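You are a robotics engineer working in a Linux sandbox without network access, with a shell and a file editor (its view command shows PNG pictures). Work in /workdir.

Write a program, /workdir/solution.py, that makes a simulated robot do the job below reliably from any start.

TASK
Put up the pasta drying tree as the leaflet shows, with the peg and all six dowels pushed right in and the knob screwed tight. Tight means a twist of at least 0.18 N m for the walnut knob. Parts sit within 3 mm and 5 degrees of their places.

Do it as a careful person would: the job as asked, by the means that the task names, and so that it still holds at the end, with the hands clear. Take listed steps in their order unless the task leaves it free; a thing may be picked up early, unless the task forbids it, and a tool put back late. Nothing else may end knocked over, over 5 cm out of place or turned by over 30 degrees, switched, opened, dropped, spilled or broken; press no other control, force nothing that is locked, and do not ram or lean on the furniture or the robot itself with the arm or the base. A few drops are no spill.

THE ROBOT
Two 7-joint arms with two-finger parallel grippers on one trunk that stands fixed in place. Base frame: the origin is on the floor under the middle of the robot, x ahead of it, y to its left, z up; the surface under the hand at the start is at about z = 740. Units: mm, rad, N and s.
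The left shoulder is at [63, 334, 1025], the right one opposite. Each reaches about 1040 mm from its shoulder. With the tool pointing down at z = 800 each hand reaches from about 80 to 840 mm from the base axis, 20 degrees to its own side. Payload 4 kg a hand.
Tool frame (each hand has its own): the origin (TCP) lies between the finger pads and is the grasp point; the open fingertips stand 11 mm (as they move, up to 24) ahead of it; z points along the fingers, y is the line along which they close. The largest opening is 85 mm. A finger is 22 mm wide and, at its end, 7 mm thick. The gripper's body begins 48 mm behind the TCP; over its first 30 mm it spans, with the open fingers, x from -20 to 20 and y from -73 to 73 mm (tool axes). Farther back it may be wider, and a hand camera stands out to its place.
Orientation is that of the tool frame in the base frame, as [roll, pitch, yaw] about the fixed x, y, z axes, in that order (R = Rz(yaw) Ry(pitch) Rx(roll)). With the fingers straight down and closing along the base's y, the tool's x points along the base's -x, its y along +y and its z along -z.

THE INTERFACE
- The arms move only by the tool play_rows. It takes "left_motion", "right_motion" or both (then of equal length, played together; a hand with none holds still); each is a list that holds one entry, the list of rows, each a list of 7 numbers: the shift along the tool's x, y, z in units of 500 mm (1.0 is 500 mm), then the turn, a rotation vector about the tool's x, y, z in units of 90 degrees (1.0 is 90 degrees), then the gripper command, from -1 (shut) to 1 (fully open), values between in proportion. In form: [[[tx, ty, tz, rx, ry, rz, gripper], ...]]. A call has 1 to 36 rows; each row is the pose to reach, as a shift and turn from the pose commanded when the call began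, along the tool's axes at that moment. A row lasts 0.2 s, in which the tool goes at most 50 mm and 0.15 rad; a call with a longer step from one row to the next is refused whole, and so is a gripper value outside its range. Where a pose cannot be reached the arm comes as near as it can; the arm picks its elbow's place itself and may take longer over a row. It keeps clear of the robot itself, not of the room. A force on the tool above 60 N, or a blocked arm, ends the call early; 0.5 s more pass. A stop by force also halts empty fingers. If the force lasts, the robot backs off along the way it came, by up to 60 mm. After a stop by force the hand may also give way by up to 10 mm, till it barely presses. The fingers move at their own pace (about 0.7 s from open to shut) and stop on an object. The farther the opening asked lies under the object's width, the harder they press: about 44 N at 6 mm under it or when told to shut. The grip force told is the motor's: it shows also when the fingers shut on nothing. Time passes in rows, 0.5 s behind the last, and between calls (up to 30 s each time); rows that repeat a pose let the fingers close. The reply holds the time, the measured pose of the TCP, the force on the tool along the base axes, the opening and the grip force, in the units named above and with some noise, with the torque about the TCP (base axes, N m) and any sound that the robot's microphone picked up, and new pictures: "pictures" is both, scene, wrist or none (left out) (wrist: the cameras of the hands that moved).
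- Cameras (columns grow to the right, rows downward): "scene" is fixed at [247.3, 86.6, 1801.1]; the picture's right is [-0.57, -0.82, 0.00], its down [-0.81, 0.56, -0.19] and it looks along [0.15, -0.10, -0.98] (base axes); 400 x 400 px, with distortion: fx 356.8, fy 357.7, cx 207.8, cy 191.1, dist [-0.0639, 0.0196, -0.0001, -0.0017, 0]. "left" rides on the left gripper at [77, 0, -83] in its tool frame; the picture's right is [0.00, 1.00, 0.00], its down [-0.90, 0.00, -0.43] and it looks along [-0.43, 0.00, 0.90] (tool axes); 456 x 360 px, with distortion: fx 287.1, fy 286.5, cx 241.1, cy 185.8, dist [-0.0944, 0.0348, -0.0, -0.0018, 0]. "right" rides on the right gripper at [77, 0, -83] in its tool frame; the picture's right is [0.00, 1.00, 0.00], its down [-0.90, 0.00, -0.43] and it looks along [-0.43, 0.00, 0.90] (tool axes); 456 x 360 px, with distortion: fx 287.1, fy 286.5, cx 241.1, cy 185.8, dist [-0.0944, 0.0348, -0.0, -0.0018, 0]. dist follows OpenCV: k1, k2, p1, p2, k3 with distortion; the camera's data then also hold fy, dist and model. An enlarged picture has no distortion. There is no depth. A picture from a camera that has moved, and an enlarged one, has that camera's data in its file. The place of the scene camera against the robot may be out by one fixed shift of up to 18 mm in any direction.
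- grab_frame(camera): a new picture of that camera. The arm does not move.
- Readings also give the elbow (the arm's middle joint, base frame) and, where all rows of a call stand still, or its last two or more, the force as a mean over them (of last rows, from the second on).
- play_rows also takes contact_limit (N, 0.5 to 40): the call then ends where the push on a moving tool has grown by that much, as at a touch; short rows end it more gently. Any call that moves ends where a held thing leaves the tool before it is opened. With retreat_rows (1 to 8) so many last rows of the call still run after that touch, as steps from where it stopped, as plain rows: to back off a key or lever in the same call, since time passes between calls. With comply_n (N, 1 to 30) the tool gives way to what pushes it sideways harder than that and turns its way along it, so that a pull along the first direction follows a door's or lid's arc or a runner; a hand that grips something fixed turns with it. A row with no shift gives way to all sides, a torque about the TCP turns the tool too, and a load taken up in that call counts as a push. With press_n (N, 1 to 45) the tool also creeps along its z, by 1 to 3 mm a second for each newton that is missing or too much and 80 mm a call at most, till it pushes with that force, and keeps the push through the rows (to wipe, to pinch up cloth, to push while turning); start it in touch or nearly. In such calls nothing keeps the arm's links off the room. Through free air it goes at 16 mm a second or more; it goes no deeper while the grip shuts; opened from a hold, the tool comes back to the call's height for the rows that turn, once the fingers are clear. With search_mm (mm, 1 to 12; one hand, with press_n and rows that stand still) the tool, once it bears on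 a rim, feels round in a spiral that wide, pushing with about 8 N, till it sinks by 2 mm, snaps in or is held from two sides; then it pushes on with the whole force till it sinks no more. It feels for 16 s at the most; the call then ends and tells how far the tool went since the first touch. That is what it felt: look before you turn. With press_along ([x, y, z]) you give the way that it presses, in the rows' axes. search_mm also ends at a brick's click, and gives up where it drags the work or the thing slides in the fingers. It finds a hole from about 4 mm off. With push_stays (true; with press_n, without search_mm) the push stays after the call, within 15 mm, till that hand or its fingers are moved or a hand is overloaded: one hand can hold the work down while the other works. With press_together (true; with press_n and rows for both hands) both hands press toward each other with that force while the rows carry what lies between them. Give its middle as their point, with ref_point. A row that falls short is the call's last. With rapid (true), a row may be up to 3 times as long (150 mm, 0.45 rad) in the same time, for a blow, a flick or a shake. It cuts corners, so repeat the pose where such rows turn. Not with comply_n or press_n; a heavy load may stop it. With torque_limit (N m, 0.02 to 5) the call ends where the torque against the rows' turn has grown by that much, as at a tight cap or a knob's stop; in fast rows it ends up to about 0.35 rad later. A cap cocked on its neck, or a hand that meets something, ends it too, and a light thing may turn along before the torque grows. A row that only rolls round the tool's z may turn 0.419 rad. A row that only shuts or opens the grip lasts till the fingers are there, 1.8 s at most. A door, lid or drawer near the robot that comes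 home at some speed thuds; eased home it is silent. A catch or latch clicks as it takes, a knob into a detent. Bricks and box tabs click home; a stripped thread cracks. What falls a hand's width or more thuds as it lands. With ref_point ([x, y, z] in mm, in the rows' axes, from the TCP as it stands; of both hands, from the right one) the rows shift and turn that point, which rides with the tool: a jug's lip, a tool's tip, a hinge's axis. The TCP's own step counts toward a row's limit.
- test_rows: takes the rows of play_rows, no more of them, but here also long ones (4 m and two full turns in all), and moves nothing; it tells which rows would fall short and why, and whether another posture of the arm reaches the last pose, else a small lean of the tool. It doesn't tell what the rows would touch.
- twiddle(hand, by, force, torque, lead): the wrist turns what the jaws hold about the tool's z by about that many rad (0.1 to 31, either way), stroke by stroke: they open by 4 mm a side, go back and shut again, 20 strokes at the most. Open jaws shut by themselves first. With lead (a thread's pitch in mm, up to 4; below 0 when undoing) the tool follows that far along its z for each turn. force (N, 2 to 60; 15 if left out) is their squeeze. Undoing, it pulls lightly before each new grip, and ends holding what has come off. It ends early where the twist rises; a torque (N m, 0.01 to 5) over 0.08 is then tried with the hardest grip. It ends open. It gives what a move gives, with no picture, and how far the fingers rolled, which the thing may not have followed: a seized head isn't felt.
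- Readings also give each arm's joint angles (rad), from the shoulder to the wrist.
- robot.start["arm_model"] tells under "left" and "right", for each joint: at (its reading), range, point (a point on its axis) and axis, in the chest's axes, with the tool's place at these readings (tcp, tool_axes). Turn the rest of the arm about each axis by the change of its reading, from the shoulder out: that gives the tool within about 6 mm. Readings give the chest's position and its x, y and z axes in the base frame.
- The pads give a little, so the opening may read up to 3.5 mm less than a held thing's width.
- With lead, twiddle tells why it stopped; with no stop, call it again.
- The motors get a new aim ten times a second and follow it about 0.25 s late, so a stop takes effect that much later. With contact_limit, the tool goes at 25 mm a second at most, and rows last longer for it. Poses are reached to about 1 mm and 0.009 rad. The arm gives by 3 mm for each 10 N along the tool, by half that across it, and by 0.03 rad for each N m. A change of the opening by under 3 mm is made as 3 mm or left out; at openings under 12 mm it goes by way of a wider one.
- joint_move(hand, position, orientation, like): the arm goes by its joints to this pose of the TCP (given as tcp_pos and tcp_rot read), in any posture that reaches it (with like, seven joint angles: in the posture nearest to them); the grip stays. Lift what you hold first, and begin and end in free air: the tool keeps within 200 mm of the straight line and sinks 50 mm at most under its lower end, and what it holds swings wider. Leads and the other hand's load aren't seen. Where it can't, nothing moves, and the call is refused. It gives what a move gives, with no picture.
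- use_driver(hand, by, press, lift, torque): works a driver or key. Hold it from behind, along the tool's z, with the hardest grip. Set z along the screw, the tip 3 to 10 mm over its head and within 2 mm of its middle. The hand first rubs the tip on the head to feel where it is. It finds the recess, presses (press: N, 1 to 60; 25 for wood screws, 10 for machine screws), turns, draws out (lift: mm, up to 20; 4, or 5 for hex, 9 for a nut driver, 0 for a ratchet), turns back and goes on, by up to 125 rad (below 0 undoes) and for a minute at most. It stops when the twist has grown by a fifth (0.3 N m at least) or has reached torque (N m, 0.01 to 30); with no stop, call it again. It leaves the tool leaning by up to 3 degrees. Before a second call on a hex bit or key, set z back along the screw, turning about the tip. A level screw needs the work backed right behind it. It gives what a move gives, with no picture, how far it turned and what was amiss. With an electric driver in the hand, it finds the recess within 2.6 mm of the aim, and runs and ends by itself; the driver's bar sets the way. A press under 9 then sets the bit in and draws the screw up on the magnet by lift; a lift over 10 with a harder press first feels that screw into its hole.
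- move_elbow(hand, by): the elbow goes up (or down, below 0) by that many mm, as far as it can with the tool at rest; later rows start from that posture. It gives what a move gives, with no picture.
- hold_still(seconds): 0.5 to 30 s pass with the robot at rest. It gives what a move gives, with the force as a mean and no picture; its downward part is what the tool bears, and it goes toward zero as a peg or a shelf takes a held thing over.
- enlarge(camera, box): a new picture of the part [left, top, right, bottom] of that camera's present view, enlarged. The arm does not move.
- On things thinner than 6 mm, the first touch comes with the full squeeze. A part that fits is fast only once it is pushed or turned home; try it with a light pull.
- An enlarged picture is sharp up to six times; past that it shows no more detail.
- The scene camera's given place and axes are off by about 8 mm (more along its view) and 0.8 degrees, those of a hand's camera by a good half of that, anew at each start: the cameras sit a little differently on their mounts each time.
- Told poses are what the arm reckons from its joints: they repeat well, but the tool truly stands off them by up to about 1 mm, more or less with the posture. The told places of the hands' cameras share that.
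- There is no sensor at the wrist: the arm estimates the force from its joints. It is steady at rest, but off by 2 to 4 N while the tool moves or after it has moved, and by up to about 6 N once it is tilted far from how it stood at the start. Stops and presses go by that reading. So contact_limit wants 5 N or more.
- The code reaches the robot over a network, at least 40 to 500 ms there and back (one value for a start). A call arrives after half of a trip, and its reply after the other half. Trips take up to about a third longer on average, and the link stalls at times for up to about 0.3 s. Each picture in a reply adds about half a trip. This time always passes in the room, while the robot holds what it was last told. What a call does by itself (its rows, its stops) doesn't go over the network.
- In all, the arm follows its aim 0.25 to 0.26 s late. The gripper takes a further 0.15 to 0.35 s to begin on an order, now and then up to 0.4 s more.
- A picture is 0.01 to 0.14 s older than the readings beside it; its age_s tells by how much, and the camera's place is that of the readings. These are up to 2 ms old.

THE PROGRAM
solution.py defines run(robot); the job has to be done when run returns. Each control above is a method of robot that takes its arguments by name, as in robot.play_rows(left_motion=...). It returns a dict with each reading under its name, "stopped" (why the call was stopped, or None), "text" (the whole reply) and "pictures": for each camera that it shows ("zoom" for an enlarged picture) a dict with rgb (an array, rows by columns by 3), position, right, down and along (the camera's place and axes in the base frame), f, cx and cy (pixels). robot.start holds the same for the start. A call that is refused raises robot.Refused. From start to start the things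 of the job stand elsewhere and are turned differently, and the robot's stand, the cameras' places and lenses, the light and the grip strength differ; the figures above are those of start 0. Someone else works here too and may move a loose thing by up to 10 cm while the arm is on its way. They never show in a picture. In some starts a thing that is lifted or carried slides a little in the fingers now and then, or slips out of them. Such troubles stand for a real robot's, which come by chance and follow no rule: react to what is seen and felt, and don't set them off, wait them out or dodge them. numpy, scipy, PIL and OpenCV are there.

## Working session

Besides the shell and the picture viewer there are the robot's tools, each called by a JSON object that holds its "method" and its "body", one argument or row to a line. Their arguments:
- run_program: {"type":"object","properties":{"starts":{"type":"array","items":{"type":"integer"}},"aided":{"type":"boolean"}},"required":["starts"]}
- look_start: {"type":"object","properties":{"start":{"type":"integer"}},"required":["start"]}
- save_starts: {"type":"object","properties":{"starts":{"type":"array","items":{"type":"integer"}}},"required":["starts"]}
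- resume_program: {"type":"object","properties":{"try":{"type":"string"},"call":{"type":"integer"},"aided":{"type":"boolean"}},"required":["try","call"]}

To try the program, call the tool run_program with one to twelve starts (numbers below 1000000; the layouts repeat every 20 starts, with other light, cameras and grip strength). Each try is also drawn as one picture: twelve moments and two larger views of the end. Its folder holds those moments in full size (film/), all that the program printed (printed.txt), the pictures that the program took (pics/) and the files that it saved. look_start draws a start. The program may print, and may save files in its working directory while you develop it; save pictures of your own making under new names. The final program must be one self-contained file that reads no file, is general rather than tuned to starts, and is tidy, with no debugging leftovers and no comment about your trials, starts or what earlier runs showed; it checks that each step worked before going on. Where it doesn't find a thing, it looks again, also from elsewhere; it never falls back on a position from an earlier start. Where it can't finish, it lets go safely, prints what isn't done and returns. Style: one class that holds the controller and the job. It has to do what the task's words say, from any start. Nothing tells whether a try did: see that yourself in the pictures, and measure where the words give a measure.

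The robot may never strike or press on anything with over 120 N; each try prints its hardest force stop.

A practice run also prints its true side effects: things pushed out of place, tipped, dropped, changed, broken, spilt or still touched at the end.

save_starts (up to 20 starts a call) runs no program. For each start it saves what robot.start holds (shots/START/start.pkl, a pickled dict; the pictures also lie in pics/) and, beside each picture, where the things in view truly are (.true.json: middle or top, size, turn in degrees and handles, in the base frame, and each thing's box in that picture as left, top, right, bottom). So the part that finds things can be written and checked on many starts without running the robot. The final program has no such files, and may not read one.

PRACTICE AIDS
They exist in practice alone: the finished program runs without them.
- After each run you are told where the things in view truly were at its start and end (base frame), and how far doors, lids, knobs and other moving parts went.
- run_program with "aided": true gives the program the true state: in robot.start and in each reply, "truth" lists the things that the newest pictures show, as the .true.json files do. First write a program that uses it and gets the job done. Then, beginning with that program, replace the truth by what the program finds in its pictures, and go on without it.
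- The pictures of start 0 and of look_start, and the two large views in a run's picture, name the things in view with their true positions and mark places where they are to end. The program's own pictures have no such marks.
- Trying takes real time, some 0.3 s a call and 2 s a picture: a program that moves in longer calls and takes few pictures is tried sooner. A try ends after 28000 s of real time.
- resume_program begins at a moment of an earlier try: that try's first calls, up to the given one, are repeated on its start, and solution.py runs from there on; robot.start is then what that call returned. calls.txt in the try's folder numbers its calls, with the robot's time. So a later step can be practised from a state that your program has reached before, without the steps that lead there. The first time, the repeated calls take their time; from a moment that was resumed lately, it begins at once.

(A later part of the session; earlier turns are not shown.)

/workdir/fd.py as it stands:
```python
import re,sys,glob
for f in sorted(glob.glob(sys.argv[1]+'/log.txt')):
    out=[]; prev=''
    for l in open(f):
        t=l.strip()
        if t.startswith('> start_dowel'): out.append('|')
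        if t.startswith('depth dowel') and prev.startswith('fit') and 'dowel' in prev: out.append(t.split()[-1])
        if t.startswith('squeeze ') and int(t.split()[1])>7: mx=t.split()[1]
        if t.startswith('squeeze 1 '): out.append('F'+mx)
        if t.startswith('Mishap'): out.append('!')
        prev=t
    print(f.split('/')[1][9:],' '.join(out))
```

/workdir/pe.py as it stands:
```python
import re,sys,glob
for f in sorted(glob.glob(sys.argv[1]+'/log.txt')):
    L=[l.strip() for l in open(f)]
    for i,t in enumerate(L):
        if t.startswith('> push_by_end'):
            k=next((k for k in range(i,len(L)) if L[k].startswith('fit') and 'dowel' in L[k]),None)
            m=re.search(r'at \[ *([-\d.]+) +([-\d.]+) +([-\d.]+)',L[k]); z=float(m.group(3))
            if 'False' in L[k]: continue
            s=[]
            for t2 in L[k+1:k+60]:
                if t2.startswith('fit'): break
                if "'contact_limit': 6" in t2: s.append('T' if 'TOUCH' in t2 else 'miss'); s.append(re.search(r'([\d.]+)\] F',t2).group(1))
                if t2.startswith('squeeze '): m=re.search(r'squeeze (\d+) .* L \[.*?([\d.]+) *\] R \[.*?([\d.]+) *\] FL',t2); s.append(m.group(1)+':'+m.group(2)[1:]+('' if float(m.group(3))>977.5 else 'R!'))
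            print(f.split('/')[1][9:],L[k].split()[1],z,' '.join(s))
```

{"method": "run_program", "body": {
  "starts": [22,24,25,31,21,29],
  "aided": true
}}

```text
start 22: the program ran to its end; ended at 1446 s after 651 calls; force stops 1, the hardest at 74 N; side effects: gk tree arm3 is still touched; gk tree head is still touched; picture: runs/036_start22/film.png
truly, at the start (base frame, mm): marble foot middle [380.0, -53.0, 773.0], turned -166.0 degrees; beech post middle [417.0, -358.0, 751.0], turned 22.0 degrees; walnut peg middle [447.0, -201.0, 748.0], turned 34.0 degrees; walnut head middle [614.0, -59.0, 753.0], turned -110.0 degrees; beech dowel middle [567.0, 282.0, 761.0], turned -25.0 degrees; beech dowel middle [552.0, 251.0, 761.0], turned -25.0 degrees; beech dowel middle [538.0, 221.0, 761.0], turned -25.0 degrees; beech dowel middle [523.0, 190.0, 761.0], turned -25.0 degrees; beech dowel middle [508.0, 159.0, 761.0], turned -25.0 degrees; beech dowel middle [494.0, 129.0, 761.0], turned -25.0 degrees; walnut knob middle [547.0, -317.0, 754.0], turned 54.0 degrees; dowel rest middle [530.0, 205.0, 750.0], turned -115.0 degrees; leaflet middle [821.0, -126.0, 873.0], turned -79.0 degrees
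truly, at the end (base frame, mm): marble foot middle [384.0, -44.0, 773.0], turned -106.0 degrees; beech post middle [384.0, -41.0, 880.0], turned -106.0 degrees; walnut peg middle [391.0, -46.0, 787.0], turned 74.0 degrees; walnut head middle [383.0, -38.0, 969.0], turned -46.0 degrees; beech dowel middle [362.0, 44.0, 968.0], turned -75.0 degrees; beech dowel middle [444.0, 22.0, 968.0], turned -135.0 degrees; beech dowel middle [465.0, -61.0, 971.0], turned 165.0 degrees; beech dowel middle [405.0, -121.0, 968.0], turned 105.0 degrees; beech dowel middle [324.0, -99.0, 971.0], turned 46.0 degrees; beech dowel middle [301.0, -17.0, 969.0], turned -14.0 degrees; walnut knob middle [383.0, -38.0, 996.0], turned 61.0 degrees; dowel rest middle [531.0, 206.0, 750.0], turned -116.0 degrees; leaflet middle [821.0, -126.0, 873.0], turned -79.0 degrees
calls 647 t 1445.6 tree ['foot', 'post', 'peg', 'head', 'knob', 'dowel 5', 'dowel 6', 'dowel 3', 'dowel 4', 'dowel 2', 'dowel 1']
Error in peg check RuntimeError('the right hand was stopped on its way: stopped (right hand): the force on the tool passed its limit at 74 N (the readings are from after the stop); the commanded pose is now the measured one')

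start 24: the program ran to its end; ended at 1725 s after 682 calls; force stops 0; side effects: none; picture: runs/036_start24/film.png
truly, at the start (base frame, mm): marble foot middle [549.0, 26.0, 773.0], turned 160.0 degrees; beech post middle [524.0, -268.0, 751.0], turned -12.0 degrees; walnut peg middle [337.0, -82.0, 748.0], turned 43.0 degrees; walnut head middle [331.0, 50.0, 753.0], turned -43.0 degrees; beech dowel middle [486.0, 436.0, 761.0], turned 18.0 degrees; beech dowel middle [497.0, 404.0, 761.0], turned 18.0 degrees; beech dowel middle [508.0, 371.0, 761.0], turned 18.0 degrees; beech dowel middle [518.0, 339.0, 761.0], turned 18.0 degrees; beech dowel middle [529.0, 307.0, 761.0], turned 18.0 degrees; beech dowel middle [540.0, 275.0, 761.0], turned 18.0 degrees; walnut knob middle [651.0, -123.0, 754.0], turned 111.0 degrees; dowel rest middle [513.0, 355.0, 750.0], turned -72.0 degrees
truly, at the end (base frame, mm): marble foot middle [514.0, 15.0, 773.0], turned -104.0 degrees; beech post middle [514.0, 15.0, 880.0], turned -104.0 degrees; walnut peg middle [521.0, 13.0, 787.0], turned 75.0 degrees; walnut head middle [514.0, 15.0, 969.0], turned 16.0 degrees; beech dowel middle [573.0, 77.0, 970.0], turned 46.0 degrees; beech dowel middle [490.0, 97.0, 971.0], turned 107.0 degrees; beech dowel middle [596.0, -5.0, 969.0], turned -14.0 degrees; beech dowel middle [537.0, -66.0, 966.0], turned -74.0 degrees; beech dowel middle [455.0, -46.0, 967.0], turned 46.0 degrees; beech dowel middle [431.0, 35.0, 969.0], turned -13.0 degrees; walnut knob middle [514.0, 15.0, 996.0], turned 123.0 degrees; dowel rest middle [513.0, 356.0, 750.0], turned -72.0 degrees
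calls 679 t 1725.1 tree ['foot', 'post', 'peg', 'head', 'knob', 'dowel 4', 'dowel 1', 'dowel 2', 'dowel 5', 'dowel 3', 'dowel 6']
Mishap: there is no way to grip the dowel 1. #210
Error? no: final peg depth 38.9 #679

start 25: the program ran to its end; ended at 1758 s after 677 calls; force stops 0; side effects: none; picture: runs/036_start25/film.png
truly, at the start (base frame, mm): marble foot middle [517.0, -3.0, 773.0], turned 126.0 degrees; beech post middle [507.0, -325.0, 751.0], turned 3.0 degrees; walnut peg middle [406.0, -285.0, 748.0], turned 40.0 degrees; walnut head middle [343.0, 76.0, 753.0], turned -75.0 degrees; beech dowel middle [405.0, 332.0, 761.0], turned -13.0 degrees; beech dowel middle [398.0, 299.0, 761.0], turned -13.0 degrees; beech dowel middle [390.0, 266.0, 761.0], turned -13.0 degrees; beech dowel middle [382.0, 232.0, 761.0], turned -13.0 degrees; beech dowel middle [374.0, 199.0, 761.0], turned -13.0 degrees; beech dowel middle [366.0, 166.0, 761.0], turned -13.0 degrees; walnut knob middle [666.0, -338.0, 754.0], turned -67.0 degrees; dowel rest middle [386.0, 248.0, 750.0], turned -103.0 degrees; leaflet middle [847.0, -114.0, 873.0], turned -81.0 degrees
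truly, at the end (base frame, mm): marble foot middle [523.0, 2.0, 773.0], turned -104.0 degrees; beech post middle [523.0, 2.0, 880.0], turned -104.0 degrees; walnut peg middle [531.0, 0.0, 787.0], turned 77.0 degrees; walnut head middle [523.0, 2.0, 969.0], turned -44.0 degrees; beech dowel middle [498.0, 83.0, 970.0], turned 107.0 degrees; beech dowel middle [580.0, 65.0, 969.0], turned 48.0 degrees; beech dowel middle [606.0, -18.0, 970.0], turned -13.0 degrees; beech dowel middle [548.0, -79.0, 967.0], turned -73.0 degrees; beech dowel middle [465.0, -60.0, 969.0], turned -133.0 degrees; beech dowel middle [440.0, 21.0, 969.0], turned 167.0 degrees; walnut knob middle [523.0, 2.0, 996.0], turned -140.0 degrees; dowel rest middle [386.0, 249.0, 750.0], turned -103.0 degrees
calls 677 t 1757.9 tree ['foot', 'post', 'peg', 'head', 'knob', 'dowel 5', 'dowel 3', 'dowel 2', 'dowel 1', 'dowel 6', 'dowel 4']
Mishap: the hands were stopped: stopped in row 6 (right hand): the arm was blocked; the commanded pose is now the measured one. #378
Error? no: final peg depth 38.2 #677

start 31: the program ran to its end; ended at 1388 s after 585 calls; force stops 0; side effects: gk tree arm3 is still touched; gk tree arm4 is still touched; picture: runs/036_start31/film.png
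truly, at the start (base frame, mm): marble foot middle [500.0, -39.0, 773.0], turned 36.0 degrees; beech post middle [517.0, -282.0, 751.0], turned -13.0 degrees; walnut peg middle [315.0, -171.0, 748.0], turned 131.0 degrees; walnut head middle [420.0, -463.0, 753.0], turned -82.0 degrees; beech dowel middle [464.0, 297.0, 761.0], turned 32.0 degrees; beech dowel middle [482.0, 268.0, 761.0], turned 32.0 degrees; beech dowel middle [500.0, 239.0, 761.0], turned 32.0 degrees; beech dowel middle [518.0, 210.0, 761.0], turned 32.0 degrees; beech dowel middle [536.0, 181.0, 761.0], turned 32.0 degrees; beech dowel middle [554.0, 152.0, 761.0], turned 32.0 degrees; walnut knob middle [365.0, -317.0, 754.0], turned -31.0 degrees; dowel rest middle [509.0, 224.0, 750.0], turned -58.0 degrees; leaflet middle [829.0, 36.0, 873.0], turned -94.0 degrees
truly, at the end (base frame, mm): marble foot middle [511.0, -5.0, 773.0], turned 82.0 degrees; beech post middle [514.0, -5.0, 880.0], turned -97.0 degrees; walnut peg middle [519.0, -6.0, 787.0], turned 82.0 degrees; walnut head middle [517.0, -5.0, 969.0], turned 22.0 degrees; beech dowel middle [485.0, 74.0, 971.0], turned 112.0 degrees; beech dowel middle [568.0, 63.0, 969.0], turned 53.0 degrees; beech dowel middle [601.0, -16.0, 968.0], turned -7.0 degrees; beech dowel middle [550.0, -83.0, 965.0], turned 113.0 degrees; beech dowel middle [464.0, -71.0, 968.0], turned 51.0 degrees; beech dowel middle [433.0, 5.0, 972.0], turned -6.0 degrees; walnut knob middle [518.0, -4.0, 996.0], turned 124.0 degrees; leaflet middle [829.0, 36.0, 873.0], turned -94.0 degrees; dowel rest middle [509.0, 224.0, 750.0], turned -58.0 degrees
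calls 582 t 1387.7 tree ['foot', 'post', 'peg', 'head', 'knob', 'dowel 6', 'dowel 1', 'dowel 3', 'dowel 2', 'dowel 5', 'dowel 4']
Error in peg check RuntimeError('the foot is not where it was')

start 21: the program ran to its end; ended at 1366 s after 614 calls; force stops 1, the hardest at 66 N; side effects: gk tree head is still touched; gk tree arm3 is still touched; picture: runs/036_start21/film.png
truly, at the start (base frame, mm): marble foot middle [450.0, 19.0, 773.0], turned -92.0 degrees; beech post middle [615.0, -192.0, 751.0], turned 8.0 degrees; walnut peg middle [291.0, -19.0, 748.0], turned 21.0 degrees; walnut head middle [340.0, -276.0, 753.0], turned 167.0 degrees; beech dowel middle [587.0, 406.0, 761.0], turned -38.0 degrees; beech dowel middle [567.0, 379.0, 761.0], turned -38.0 degrees; beech dowel middle [546.0, 352.0, 761.0], turned -38.0 degrees; beech dowel middle [525.0, 325.0, 761.0], turned -38.0 degrees; beech dowel middle [504.0, 299.0, 761.0], turned -38.0 degrees; beech dowel middle [483.0, 272.0, 761.0], turned -38.0 degrees; walnut knob middle [470.0, -128.0, 754.0], turned -101.0 degrees; dowel rest middle [535.0, 338.0, 750.0], turned -128.0 degrees
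truly, at the end (base frame, mm): marble foot middle [453.0, 28.0, 773.0], turned -103.0 degrees; beech post middle [454.0, 30.0, 880.0], turned -103.0 degrees; walnut peg middle [461.0, 26.0, 787.0], turned 77.0 degrees; walnut head middle [453.0, 33.0, 969.0], turned -103.0 degrees; beech dowel middle [429.0, 114.0, 968.0], turned -73.0 degrees; beech dowel middle [512.0, 94.0, 968.0], turned -133.0 degrees; beech dowel middle [536.0, 14.0, 970.0], turned 168.0 degrees; beech dowel middle [478.0, -49.0, 967.0], turned 107.0 degrees; beech dowel middle [394.0, -29.0, 968.0], turned 46.0 degrees; beech dowel middle [371.0, 52.0, 969.0], turned 167.0 degrees; walnut knob middle [454.0, 33.0, 996.0], turned -59.0 degrees; leaflet middle [841.0, 27.0, 873.0], turned -74.0 degrees; dowel rest middle [536.0, 339.0, 750.0], turned -128.0 degrees
calls 609 t 1365.6 tree ['foot', 'post', 'peg', 'head', 'knob', 'dowel 1', 'dowel 2', 'dowel 3', 'dowel 4', 'dowel 6', 'dowel 5']
Error in peg check RuntimeError('the right hand was stopped on its way: stopped (right hand): the force on the tool passed its limit at 66 N (the readings are from after the stop); the commanded pose is now the measured one')

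start 29: the program ran to its end; ended at 1444 s after 641 calls; force stops 1, the hardest at 70 N; side effects: gk tree arm3 is still touched; gk tree arm4 is still touched; picture: runs/036_start29/film.png
truly, at the start (base frame, mm): marble foot middle [483.0, 67.0, 773.0], turned -111.0 degrees; beech post middle [612.0, -272.0, 751.0], turned 1.0 degrees; walnut peg middle [338.0, -9.0, 748.0], turned -42.0 degrees; walnut head middle [539.0, -298.0, 753.0], turned 153.0 degrees; beech dowel middle [478.0, 418.0, 761.0], turned 6.0 degrees; beech dowel middle [482.0, 384.0, 761.0], turned 6.0 degrees; beech dowel middle [485.0, 350.0, 761.0], turned 6.0 degrees; beech dowel middle [489.0, 317.0, 761.0], turned 6.0 degrees; beech dowel middle [493.0, 283.0, 761.0], turned 6.0 degrees; beech dowel middle [497.0, 249.0, 761.0], turned 6.0 degrees; walnut knob middle [539.0, -429.0, 754.0], turned -29.0 degrees; dowel rest middle [487.0, 333.0, 750.0], turned -84.0 degrees; leaflet middle [783.0, 120.0, 873.0], turned -98.0 degrees
truly, at the end (base frame, mm): marble foot middle [500.0, 42.0, 773.0], turned -93.0 degrees; beech post middle [501.0, 44.0, 880.0], turned -93.0 degrees; walnut peg middle [508.0, 41.0, 787.0], turned 86.0 degrees; walnut head middle [501.0, 46.0, 969.0], turned 87.0 degrees; beech dowel middle [462.0, 121.0, 968.0], turned 118.0 degrees; beech dowel middle [546.0, 118.0, 968.0], turned 58.0 degrees; beech dowel middle [586.0, 42.0, 970.0], turned -2.0 degrees; beech dowel middle [542.0, -28.0, 970.0], turned -61.0 degrees; beech dowel middle [454.0, -25.0, 969.0], turned -124.0 degrees; beech dowel middle [416.0, 50.0, 969.0], turned 178.0 degrees; walnut knob middle [501.0, 47.0, 996.0], turned -43.0 degrees; leaflet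 middle [783.0, 120.0, 873.0], turned -98.0 degrees; dowel rest middle [487.0, 334.0, 750.0], turned -83.0 degrees
calls 641 t 1443.9 tree ['foot', 'post', 'peg', 'head', 'knob', 'dowel 1', 'dowel 2', 'dowel 4', 'dowel 3', 'dowel 6', 'dowel 5']
Error in peg check RuntimeError('the right hand was stopped on its way: stopped (right hand): the force on the tool passed its limit at 70 N (the readings are from after the stop); the commanded pose is now the measured one')
```

```bash
cd /workdir; for s in 22 21 29 31 24 25; do echo "== $s"; tail -n 14 runs/036_start$s/log.txt | grep -v "^ *#.* play" | cut -c1-230 | tail -8; done
```

```text
== 22
  > travel(right, [ 290. -440. 1130.]) #644
The tree is up.
> peg_depth(..) #645
  > travel(right, [392.5 -79.8 918.5]) #645
    #647 r join [402.5, -87.5, 956.9] F[-0.1, -6.2, 3.5] T[-0.15, -0.29, 0.31] op 54.4/2 {'like': [0.45, 0.37, -0.22, 1.86, 0.03, 0.85, -2.49], 'got': [0.39, 0.3, -0.22, 1.83, -0.01, 0.92, -2.41]} stops so far: 1, the hardest at 7
    !! the right hand was stopped on its way: stopped (right hand): the force on the tool passed its limit at 74 N (the readings are from after the stop); the commanded pose is now the measured one
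  !! the right hand was stopped on its way: stopped (right hand): the force on the tool passed its limit at 74 N (the readings are from after the stop); the commanded pose is now the measured one
Error in peg check RuntimeError('the right hand was stopped on its way: stopped (right hand): the force on the tool passed its limit at 74 N (the readings are from after the stop); the commanded pose is now the measured one')
== 21
  > travel(right, [ 290. -440. 1130.]) #606
The tree is up.
> peg_depth(..) #607
  > travel(right, [455.9  -9.7 917.5]) #607
    #609 r join [459.7, -13.1, 957.0] F[-0.3, -3.0, 6.1] T[-0.32, -0.01, 0.07] op 54.5/2 {'like': [0.56, 0.55, -0.15, 1.55, 0.03, 0.97, -2.52], 'got': [0.54, 0.49, -0.13, 1.52, -0.02, 1.03, -2.44]} stops so far: 1, the hardest at 
    !! the right hand was stopped on its way: stopped (right hand): the force on the tool passed its limit at 66 N (the readings are from after the stop); the commanded pose is now the measured one
  !! the right hand was stopped on its way: stopped (right hand): the force on the tool passed its limit at 66 N (the readings are from after the stop); the commanded pose is now the measured one
Error in peg check RuntimeError('the right hand was stopped on its way: stopped (right hand): the force on the tool passed its limit at 66 N (the readings are from after the stop); the commanded pose is now the measured one')
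== 29
  > travel(right, [ 290. -440. 1130.]) #638
The tree is up.
> peg_depth(..) #639
  > travel(right, [494.9 -14.3 913.7]) #639
    #641 r join [501.2, -16.7, 956.7] F[-1.8, -5.0, 6.1] T[0.44, 0.29, 0.13] op 29.9/0 {'like': [0.36, 0.64, -0.42, 1.45, 0.23, 1.03, -2.62], 'got': [0.32, 0.59, -0.42, 1.4, 0.18, 1.09, -2.56]} stops so far: 1, the hardest at 70 N
    !! the right hand was stopped on its way: stopped (right hand): the force on the tool passed its limit at 70 N (the readings are from after the stop); the commanded pose is now the measured one
  !! the right hand was stopped on its way: stopped (right hand): the force on the tool passed its limit at 70 N (the readings are from after the stop); the commanded pose is now the measured one
Error in peg check RuntimeError('the right hand was stopped on its way: stopped (right hand): the force on the tool passed its limit at 70 N (the readings are from after the stop); the commanded pose is now the measured one')
== 31
  > travel(left, [ 290.  420. 1130.]) #576
  > travel(right, [ 290. -440. 1130.]) #578
The tree is up.
> peg_depth(..) #579
  > travel(right, [509.3 -76.8 917.9]) #579
  fit #582 foot False score 0.19 at [500.9 -34.3 766.1] moved [0. 0. 0.] rot [ 0. -0. -0.]
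  !! the foot is not where it was
Error in peg check RuntimeError('the foot is not where it was')
== 24
The tree is up.
> peg_depth(..) #673
  > travel(right, [517.8 -25.8 918.3]) #673
  fit #677 foot True score 0.92 at [514.1  15.3 766.2] moved [-0.  -0.7 -0.1] rot [0.2 0.2 1.5]
  fit #677 peg True score 0.56 at [521.6  13.7 787.2] moved [ 0.8  0.1 -0.1] rot [-0.  -0.4  0.3]
  depth peg 38.9
Error? no: final peg depth 38.9
> travel(right, [ 290. -440. 1130.]) #677
== 25
> peg_depth(..) #671
  > travel(right, [530.3 -36.4 920.2]) #671
  fit #675 foot True score 0.91 at [523.6   1.3 766. ] moved [ 0.9 -2.3  0.1] rot [0.2 0.1 0.7]
  fit #675 peg True score 0.40 at [532.    1.2 786.9] moved [ 1.6  1.7 -0.1] rot [-0.3 -0.5 -0.2]
  depth peg 38.2
Error? no: final peg depth 38.2
> travel(right, [ 290. -440. 1130.]) #675
  #676 r join [290.1, -439.8, 1250.0] F[0.8, 0.4, 1.4] T[-0.27, -0.02, 0.09] op 31.2/0 {'like': [-2.53, 0.15, -2.34, 1.29, 0.12, 1.96, 1.28], 'got': [-2.37, 0.15, -2.11, 1.26, 0.14, 1.95, 1.35]} stops so far: 1
```

```bash
cd /workdir && python3 pe.py 'runs/036_*' | cut -c1-140; python3 fd.py 'runs/036_*'; for s in 22 24 25 31 21 29; do echo $s $(grep "depth peg" runs/036_start$s/log.txt | awk '{print $3}'); done
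```

```text
21 #234 968.8 T 981.8 7:83.6 21:82.9 25:84.3 1:84.1
21 #302 967.6 T 980.6 7:83.6 21:83. 25:83.3 25:83.5 25:84.2 29:83.3 33:83.3 1:83.9
21 #378 967.3 T 979.8 7:84.1 21:83.5 25:83.7 25:84.7 25:83.4 29:84.4 33:84.1 1:84.1
21 #449 968.6 T 982.3 7:84.2 21:83.1 25:83.9 25:84.2 29:84.1 33:83.8 1:83.6
21 #518 968.6 T 982.2 7:83.7 21:83.4 25:83.6 29:83.6 1:83.7
21 #585 967.7 T 980.8 7:83.8 21:83.7 25:83.2 29:83.7 1:83.9
22 #259 969.1 T 982.7 7:84. 21:82.2 25:83.7 25:84. 29:84. 29:83.6 33:83.6 37:82.9 1:84.1
22 #334 969.0 T 982.7 7:84.2 21:81.9 25:83.3 29:84.2 29:84.2 33:83.6 37:84. 41:83.9 45:83.7 45:84.1 45:84.3 45:84.2 45:84.2 45:84.5 45:83.7 
22 #418 968.3 T 980.9 7:83.7 21:82. 25:83.5 29:83.7 29:83.6 29:83.2 33:83.4 37:83.7 1:84.9
22 #491 968.3 T 980.5 7:84. 21:82.7 25:83.2 1:84.8
22 #557 969.4 T 982.3 7:83.5 21:82.1 25:83. 1:84.
22 #623 968.2 T 980.9 7:83.8 21:82.3 21:84.4 25:83.3 1:84.1
24 #307 968.3 T 981.7 7:83.9 21:82.3 25:84. 29:84.1 29:83.3 33:83.5 1:83.6
24 #379 968.2 T 981.3 7:83.3 21:82.5 21:83.1 25:83.4 1:83.9
24 #445 967.2 T 979.4 7:83.4 21:82.5 25:83.6 25:83.6 25:83. 29:82.6 1:83.9
24 #514 968.8 T 982.4 7:83.3 21:81.8 25:83.6 25:83. 25:83.9 25:82.7 29:83.2 1:84.2
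24 #583 967.9 T 981.0 7:83.3 21:82.7 25:83.2 1:83.8
24 #649 968.3 T 981.8 7:84.3 21:83.9 21:84. 21:84.6 21:83.7 25:84. 1:85.1
25 #230 967.8 T 981.2 7:82.5 21:82. 25:82. 1:83.3
25 #295 966.8 T 979.1 7:83.3 21:82.1 25:83. 29:83.3 29:82.7 29:83.2R! 33:82.3R! 37:83.7R! 1:83.4
25 #364 967.1 T 980.5 7:83. 21:82.6 25:82.2 25:83.3 29:83.2 33:82.9 37:82.5 41:82.8 45:81.
25 #441 965.9 T 977.0 7:83.1 21:82.7 25:82.7 29:83.4 33:82.2 37:83.1 41:83.3 45:79.9 1:84.2
25 #511 968.0 T 982.1 7:83.2 21:82.7 21:83.6 21:82.4 25:83. 29:83.1 1:84.2
25 #580 968.0 T 981.9 7:82.7 21:82.3 21:82.7 21:82.3 25:82.4 29:82.9 1:83.3
25 #650 968.4 T 982.5 7:83.5 21:82.4 25:83.3 1:83.3
29 #273 967.6 T 979.5 7:83.9 21:83.7 25:83.5 1:84.6
29 #339 968.1 T 980.7 7:83.7 21:83.6 25:83.1 25:83.7 25:83.8 29:83. 33:83.4 1:84.
29 #410 967.8 T 981.0 7:83.8 21:83.6 21:83.8 25:83.4 1:84.6
29 #477 968.3 T 981.5 7:84.4 21:83.2 25:84.4 25:84.1 29:83.7 1:84.1
29 #545 968.0 T 981.9 7:83.7 21:83.1 25:83.6 25:83.2 29:83.8 33:83.4 37:83.2 1:83.7
29 #618 968.0 T 980.9 7:83.7 21:83. 25:83.6 1:84.4
31 #216 968.2 T 981.2 7:83.6 21:82.1 21:83.4 25:83.5 1:84.1
31 #285 968.0 T 980.4 7:83.3 21:81.6 21:83.7 21:82.9 25:83.4 1:83.7
31 #354 967.2 T 979.4 7:83.9 21:82.1 25:84.3 25:83.7 29:83.3 33:83.3 1:84.3
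31 #423 968.1 T 980.4 7:83.9 21:82.4 25:83.4 1:84.4
31 #489 967.5 T 979.9 7:83.7 21:82.2 21:83.6 21:83.6 25:83.6 29:83.1 1:83.3
31 #558 968.1 T 981.5 7:83.5 21:82.5 25:83. 1:83.8
21 | F9 6.7 F25 19.6 | F9 6.9 F33 18.9 | F9 6.7 F33 19.5 | F9 6.1 F33 18.7 | F9 6.6 F29 19.5 | F9 7.1 F29 19.9
22 | F9 6.8 F37 18.5 | F9 7.1 F45 19.7 | F9 6.6 F37 19.8 | F9 7.2 F25 18.7 | F9 6.5 F25 18.8 | F9 7.0 F25 19.0
24 | ! | F9 6.5 F33 18.9 | F9 7.3 F25 19.6 | F9 6.7 F29 18.8 | F9 4.9 F29 19.9 | F9 6.5 F25 18.9 | F9 6.6 F25 18.6
25 | F9 6.3 F25 18.3 | F9 6.6 F37 18.4 | F9 6.6 ! 17.3 F45 18.7 | F9 7.1 F29 19.5 | F9 6.5 F29 19.4 | F9 6.6 F25 19.0
29 | F9 6.7 F25 18.9 | F9 7.3 F33 18.5 | F9 5.0 F25 19.9 | F9 6.7 F29 19.9 | F9 6.7 F37 18.8 | F9 6.5 F25 18.9
31 | F9 6.8 F25 19.3 | F9 6.8 F25 19.1 | F9 7.4 F33 19.7 | F9 7.1 F25 18.9 | F9 6.7 F29 19.8 | F9 6.7 F25 19.5
22 39.7 39.9
24 40.1 39.6 38.9
25 39.3 39.4 38.2
31 39.4 39.2
21 39.9 39.7
29 39.5 39.6
```

```bash
cd /workdir && wc -l src/*.py && cat src/debug.py && cat build.py
```

```text
   573 src/a_geom.py
  1187 src/b_job.py
   119 src/debug.py
  1879 total
# ---- development only
import pickle, traceback, time as _time
np.set_printoptions(precision=2, suppress=True, linewidth=200)
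_D = Record(calls=0, depth=0, looks=0, views=[])
PEG_CHECK = True
LIMIT = [1500, 9]
_D.mishaps = []
_print = print
def print(*a, **k):
    if a and str(a[0]).startswith('Mishap'): _D.mishaps.append(a[0]); a = (a[0], '#%d' % _D.calls)
    _print(*a, **k, flush=True)
def _short(x):
    if isinstance(x, np.ndarray) and x.shape == (4, 4): return str(x[:3, 3].round(1))
    if isinstance(x, (list, np.ndarray, Record)): return '..'
    return str(x)
def _wrap(name):
    f = getattr(DryingTree, name)
    def g(self, *a, **k):
        print('  ' * _D.depth + '> %s(%s) #%d' % (name, ', '.join(map(_short, a)), _D.calls)); _D.depth += 1
        try: return f(self, *a, **k)
        except RuntimeError as e:
            print('  ' * _D.depth + '!! ' + str(e)); raise
        finally: _D.depth -= 1
    setattr(DryingTree, name, g)
for _n in 'study survey calibrate set_foot pick put_down search bring carry line_up push_in hold_tree let_go travel free_hands find_tree relay turn_tree brace start_dowel finish_dowel take_stock squeeze_in push_by_end dowel_end peg_depth nudge_peg hold_post'.split() + [n for n in dir(DryingTree) if n.startswith('fit_')]:
    if hasattr(DryingTree, _n): _wrap(_n)
_order = DryingTree.order
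def _o(self, control, **a):
    h = a.get('hand') or ('left' if 'left_motion' in a else 'right' if 'right_motion' in a else None)
    if _D.calls > LIMIT[0] or len(_D.mishaps) > LIMIT[1]: raise SystemError('dev limit')
    _D.calls += 1
    try: return _order(self, control, **a)
    except self.robot.Refused as e:
        _D.calls -= 1; print('!! refused', e); raise
    finally:
        r = self.reading
        if h and (control != 'joint_move' or r['stopped'] or abs(self.joints(h) - a['like']).max() > 0.2):
            opt = {k: np.round(np.array(v, float), 2).tolist() for k, v in a.items() if not k.endswith('motion') and k not in ('press_along', 'position', 'orientation', 'hand')}
            if 'like' in a: opt['got'] = self.joints(h).round(2).tolist()
            extra = [x.replace('the force on the tool changed by as much as was asked; the commanded pose now lies on the row\'s line, as far along as the tool got', 'TOUCH') for x in r['text'].split('\n') if x and not x.startswith(('left', 'right', 'chest', 't:'))]
            print('  ' * _D.depth + '#%d %s %s %s F%s T%s op %.1f/%.0f' % (_D.calls, h[0], control[:4], r[h + '_tcp_pos'], r[h + '_wrist_force'], r[h + '_wrist_torque'], r[h + '_opening'], r[h + '_gripper_force']), opt or '', *extra)
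DryingTree.order = _o
_look = DryingTree.look
def _l(self, hand, points=None):
    v = _look(self, hand, points); _D.calls += 1; v.n = _D.calls; v.canvas = cv2.resize(v.smooth[..., ::-1].clip(0, 255).astype(np.uint8), None, fx=2, fy=2, interpolation=cv2.INTER_CUBIC)
    return v
DryingTree.look = _l
def _draw(self, name, v, ok, others=()):
    for u in seen_edges(v, self.body(name), others)[1]:
        cv2.circle(v.canvas, tuple(((u * 2 + .5) * 16).astype(int)), 18, (0, 255, 0) if ok else (0, 0, 255), -1, cv2.LINE_AA, 4)
    cv2.imwrite('o%03d.jpg' % v.n, v.canvas)
_fit = fit
def fit(*a, **k):
    r = _fit(*a, **k); _D.scores.append((r.support, r.score)); return r
_D.scores = []
_refit = DryingTree.refit
def _r(self, name, view, *a, **k):
    _D.scores = []; old = self.where[name]; ok = _refit(self, name, view, *a, **k); new = self.where[name]
    ref = kind(name).lead if name not in self.tree else frame(kind(name).middle)
    d = (new @ ref)[:3, 3] - (old @ ref)[:3, 3]
    print('  ' * _D.depth + 'fit #%d %s %s score %.2f at %s moved %s rot %s' % (view.n, name, bool(ok), max(_D.scores)[1], self.middle(name).round(1), d.round(1), np.degrees(rotvec(new @ inv(old))).round(1)))
    _draw(self, name, view, ok, self.surroundings(name, view)); return ok
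DryingTree.refit = _r
_mf = DryingTree.measure_foot
def _m(self, view, *a):
    _D.scores = []; ok = _mf(self, view, *a); print('  ' * _D.depth + 'foot #%d' % view.n, ok, round(max(_D.scores[1:])[1], 2), self.where['foot'][:3, 3], round(bearing(self.where['foot'][:3, 0]), 1)); _draw(self, 'foot', view, ok); return ok
DryingTree.measure_foot = _m
_st = DryingTree.settle
def _t(self, name, views, blob):
    r = _st(self, name, views, blob); print('  ' * _D.depth + 'settled #%d %s score %.2f at %s axis %s' % (views[0].n, name, r.score, moved(r.pose, kind(name).middle).round(1), r.pose[:3, 2]))
    old = self.where[name]; self.where[name] = r.pose
    for v in views: _draw(self, name, v, r.score > GOOD_FIT)
    self.where[name] = old; return r
DryingTree.settle = _t
_np = DryingTree.note_parts
def _p(self, view, names):
    s = _np(self, view, names); print('  ' * _D.depth + 'seen #%d' % view.n, {n: self.middle(n).round().tolist() for n in sorted(s)}); return s
DryingTree.note_parts = _p
_cal = DryingTree.calibrate
def _c(self, hand):
    old = self.mount[hand]; _cal(self, hand); e = inv(old) @ self.mount[hand]
    print('  mount', e[:3, 3], np.degrees(rotvec(e)), 'foot', self.where['foot'][:3, 3], round(bearing(self.where['foot'][:3, 0]), 1))
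DryingTree.calibrate = _c
_depth = DryingTree.depth
def _d(self, joint):
    d = _depth(self, joint)
    if (_D.calls, d) != getattr(_D, 'last', None): print('  ' * _D.depth + 'depth %s %.1f' % (joint.name, d))
    _D.last = _D.calls, d; return d
DryingTree.depth = _d
_sq = DryingTree.squeeze
def _s(self, force, shifts):
    r = _sq(self, force, shifts); print('  ' * _D.depth + 'squeeze %.0f span %.1f L %s R %s FL %s FR %s' % (force, norm((self.tool('right') - self.tool('left'))[:2, 3]), r[0], r[1], self.force('left'), self.force('right'))); return r
DryingTree.squeeze = _s
def _save(self, tag):
    pickle.dump(({k: v for k, v in self.__dict__.items() if k not in ('robot', 'surveys')}, _D.calls), open('state_%03d_%s.pkl' % (_D.calls, tag), 'wb'))
def _stepwrap(name):
    f = getattr(DryingTree, name)
    def g(self, *a, **k):
        _save(self, name); return f(self, *a, **k)
    setattr(DryingTree, name, g)
for _n in dir(DryingTree):
    if _n.startswith(('fit_', 'set_foot')): _stepwrap(_n)
def run(robot):
    import sys, io, contextlib
    if 'STATE' in globals():
        job = DryingTree.__new__(DryingTree); d, _D.calls = pickle.loads(STATE); job.__dict__.update(d); job.robot = robot
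        job.backdrop = job.backdrop if isinstance(job.backdrop, cKDTree) else cKDTree(job.backdrop); job.way_out = getattr(job, 'way_out', {}); job.pending = getattr(job, 'pending', None); job.doubts = getattr(job, 'doubts', {}); job.upset = getattr(job, 'upset', set()); job.balks = getattr(job, 'balks', [])
    else: job = DryingTree(robot)
    with open('log.txt', 'w') as f, contextlib.redirect_stdout(f):
        try: experiment(job) if 'experiment' in globals() else job.work()
        except Exception as e: print('Error', repr(e), [(x.name, x.lineno) for x in traceback.extract_tb(e.__traceback__) if x.name != 'g'][-5:])
        _save(job, 'end')
        if PEG_CHECK and 'peg' in job.tree:
            try:
                m = min((h @ shift(-15.5, 0, 47) @ ACROSS for h in HALVES), key=lambda m: gap(job.where['foot'] @ m, job.where['peg'])[1])
                print('Error? no: final peg depth %.1f' % job.peg_depth(Record(name='peg', host='foot', mouth=m))); job.park('right')
            except Exception as e: print('Error in peg check', repr(e))
    L = open('log.txt').read().split('\n')
    print('calls', _D.calls, 't', job.reading['t'], 'tree', job.tree); print('\n'.join(list(dict.fromkeys(x.strip() for x in L if 'Mishap' in x or 'Error' in x or 'Not done' in x))[:8]))
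import sys,glob,base64
parts=['src/a_geom.py','src/b_job.py']
if 'final' not in sys.argv: parts.append('src/debug.py')
parts+= [a for a in sys.argv[1:] if a.endswith('.py')]
src='\n\n'.join(open(p).read() for p in parts)
for a in sys.argv[1:]:
    if a.endswith('.pkl'): src+='\nimport base64\nSTATE=base64.b64decode(%r)\n'%base64.b64encode(open(a,'rb').read())
open('solution.py','w').write(src)
exec(compile(src,'solution.py','exec'),{'__name__':'x'})
print('built',parts)
```

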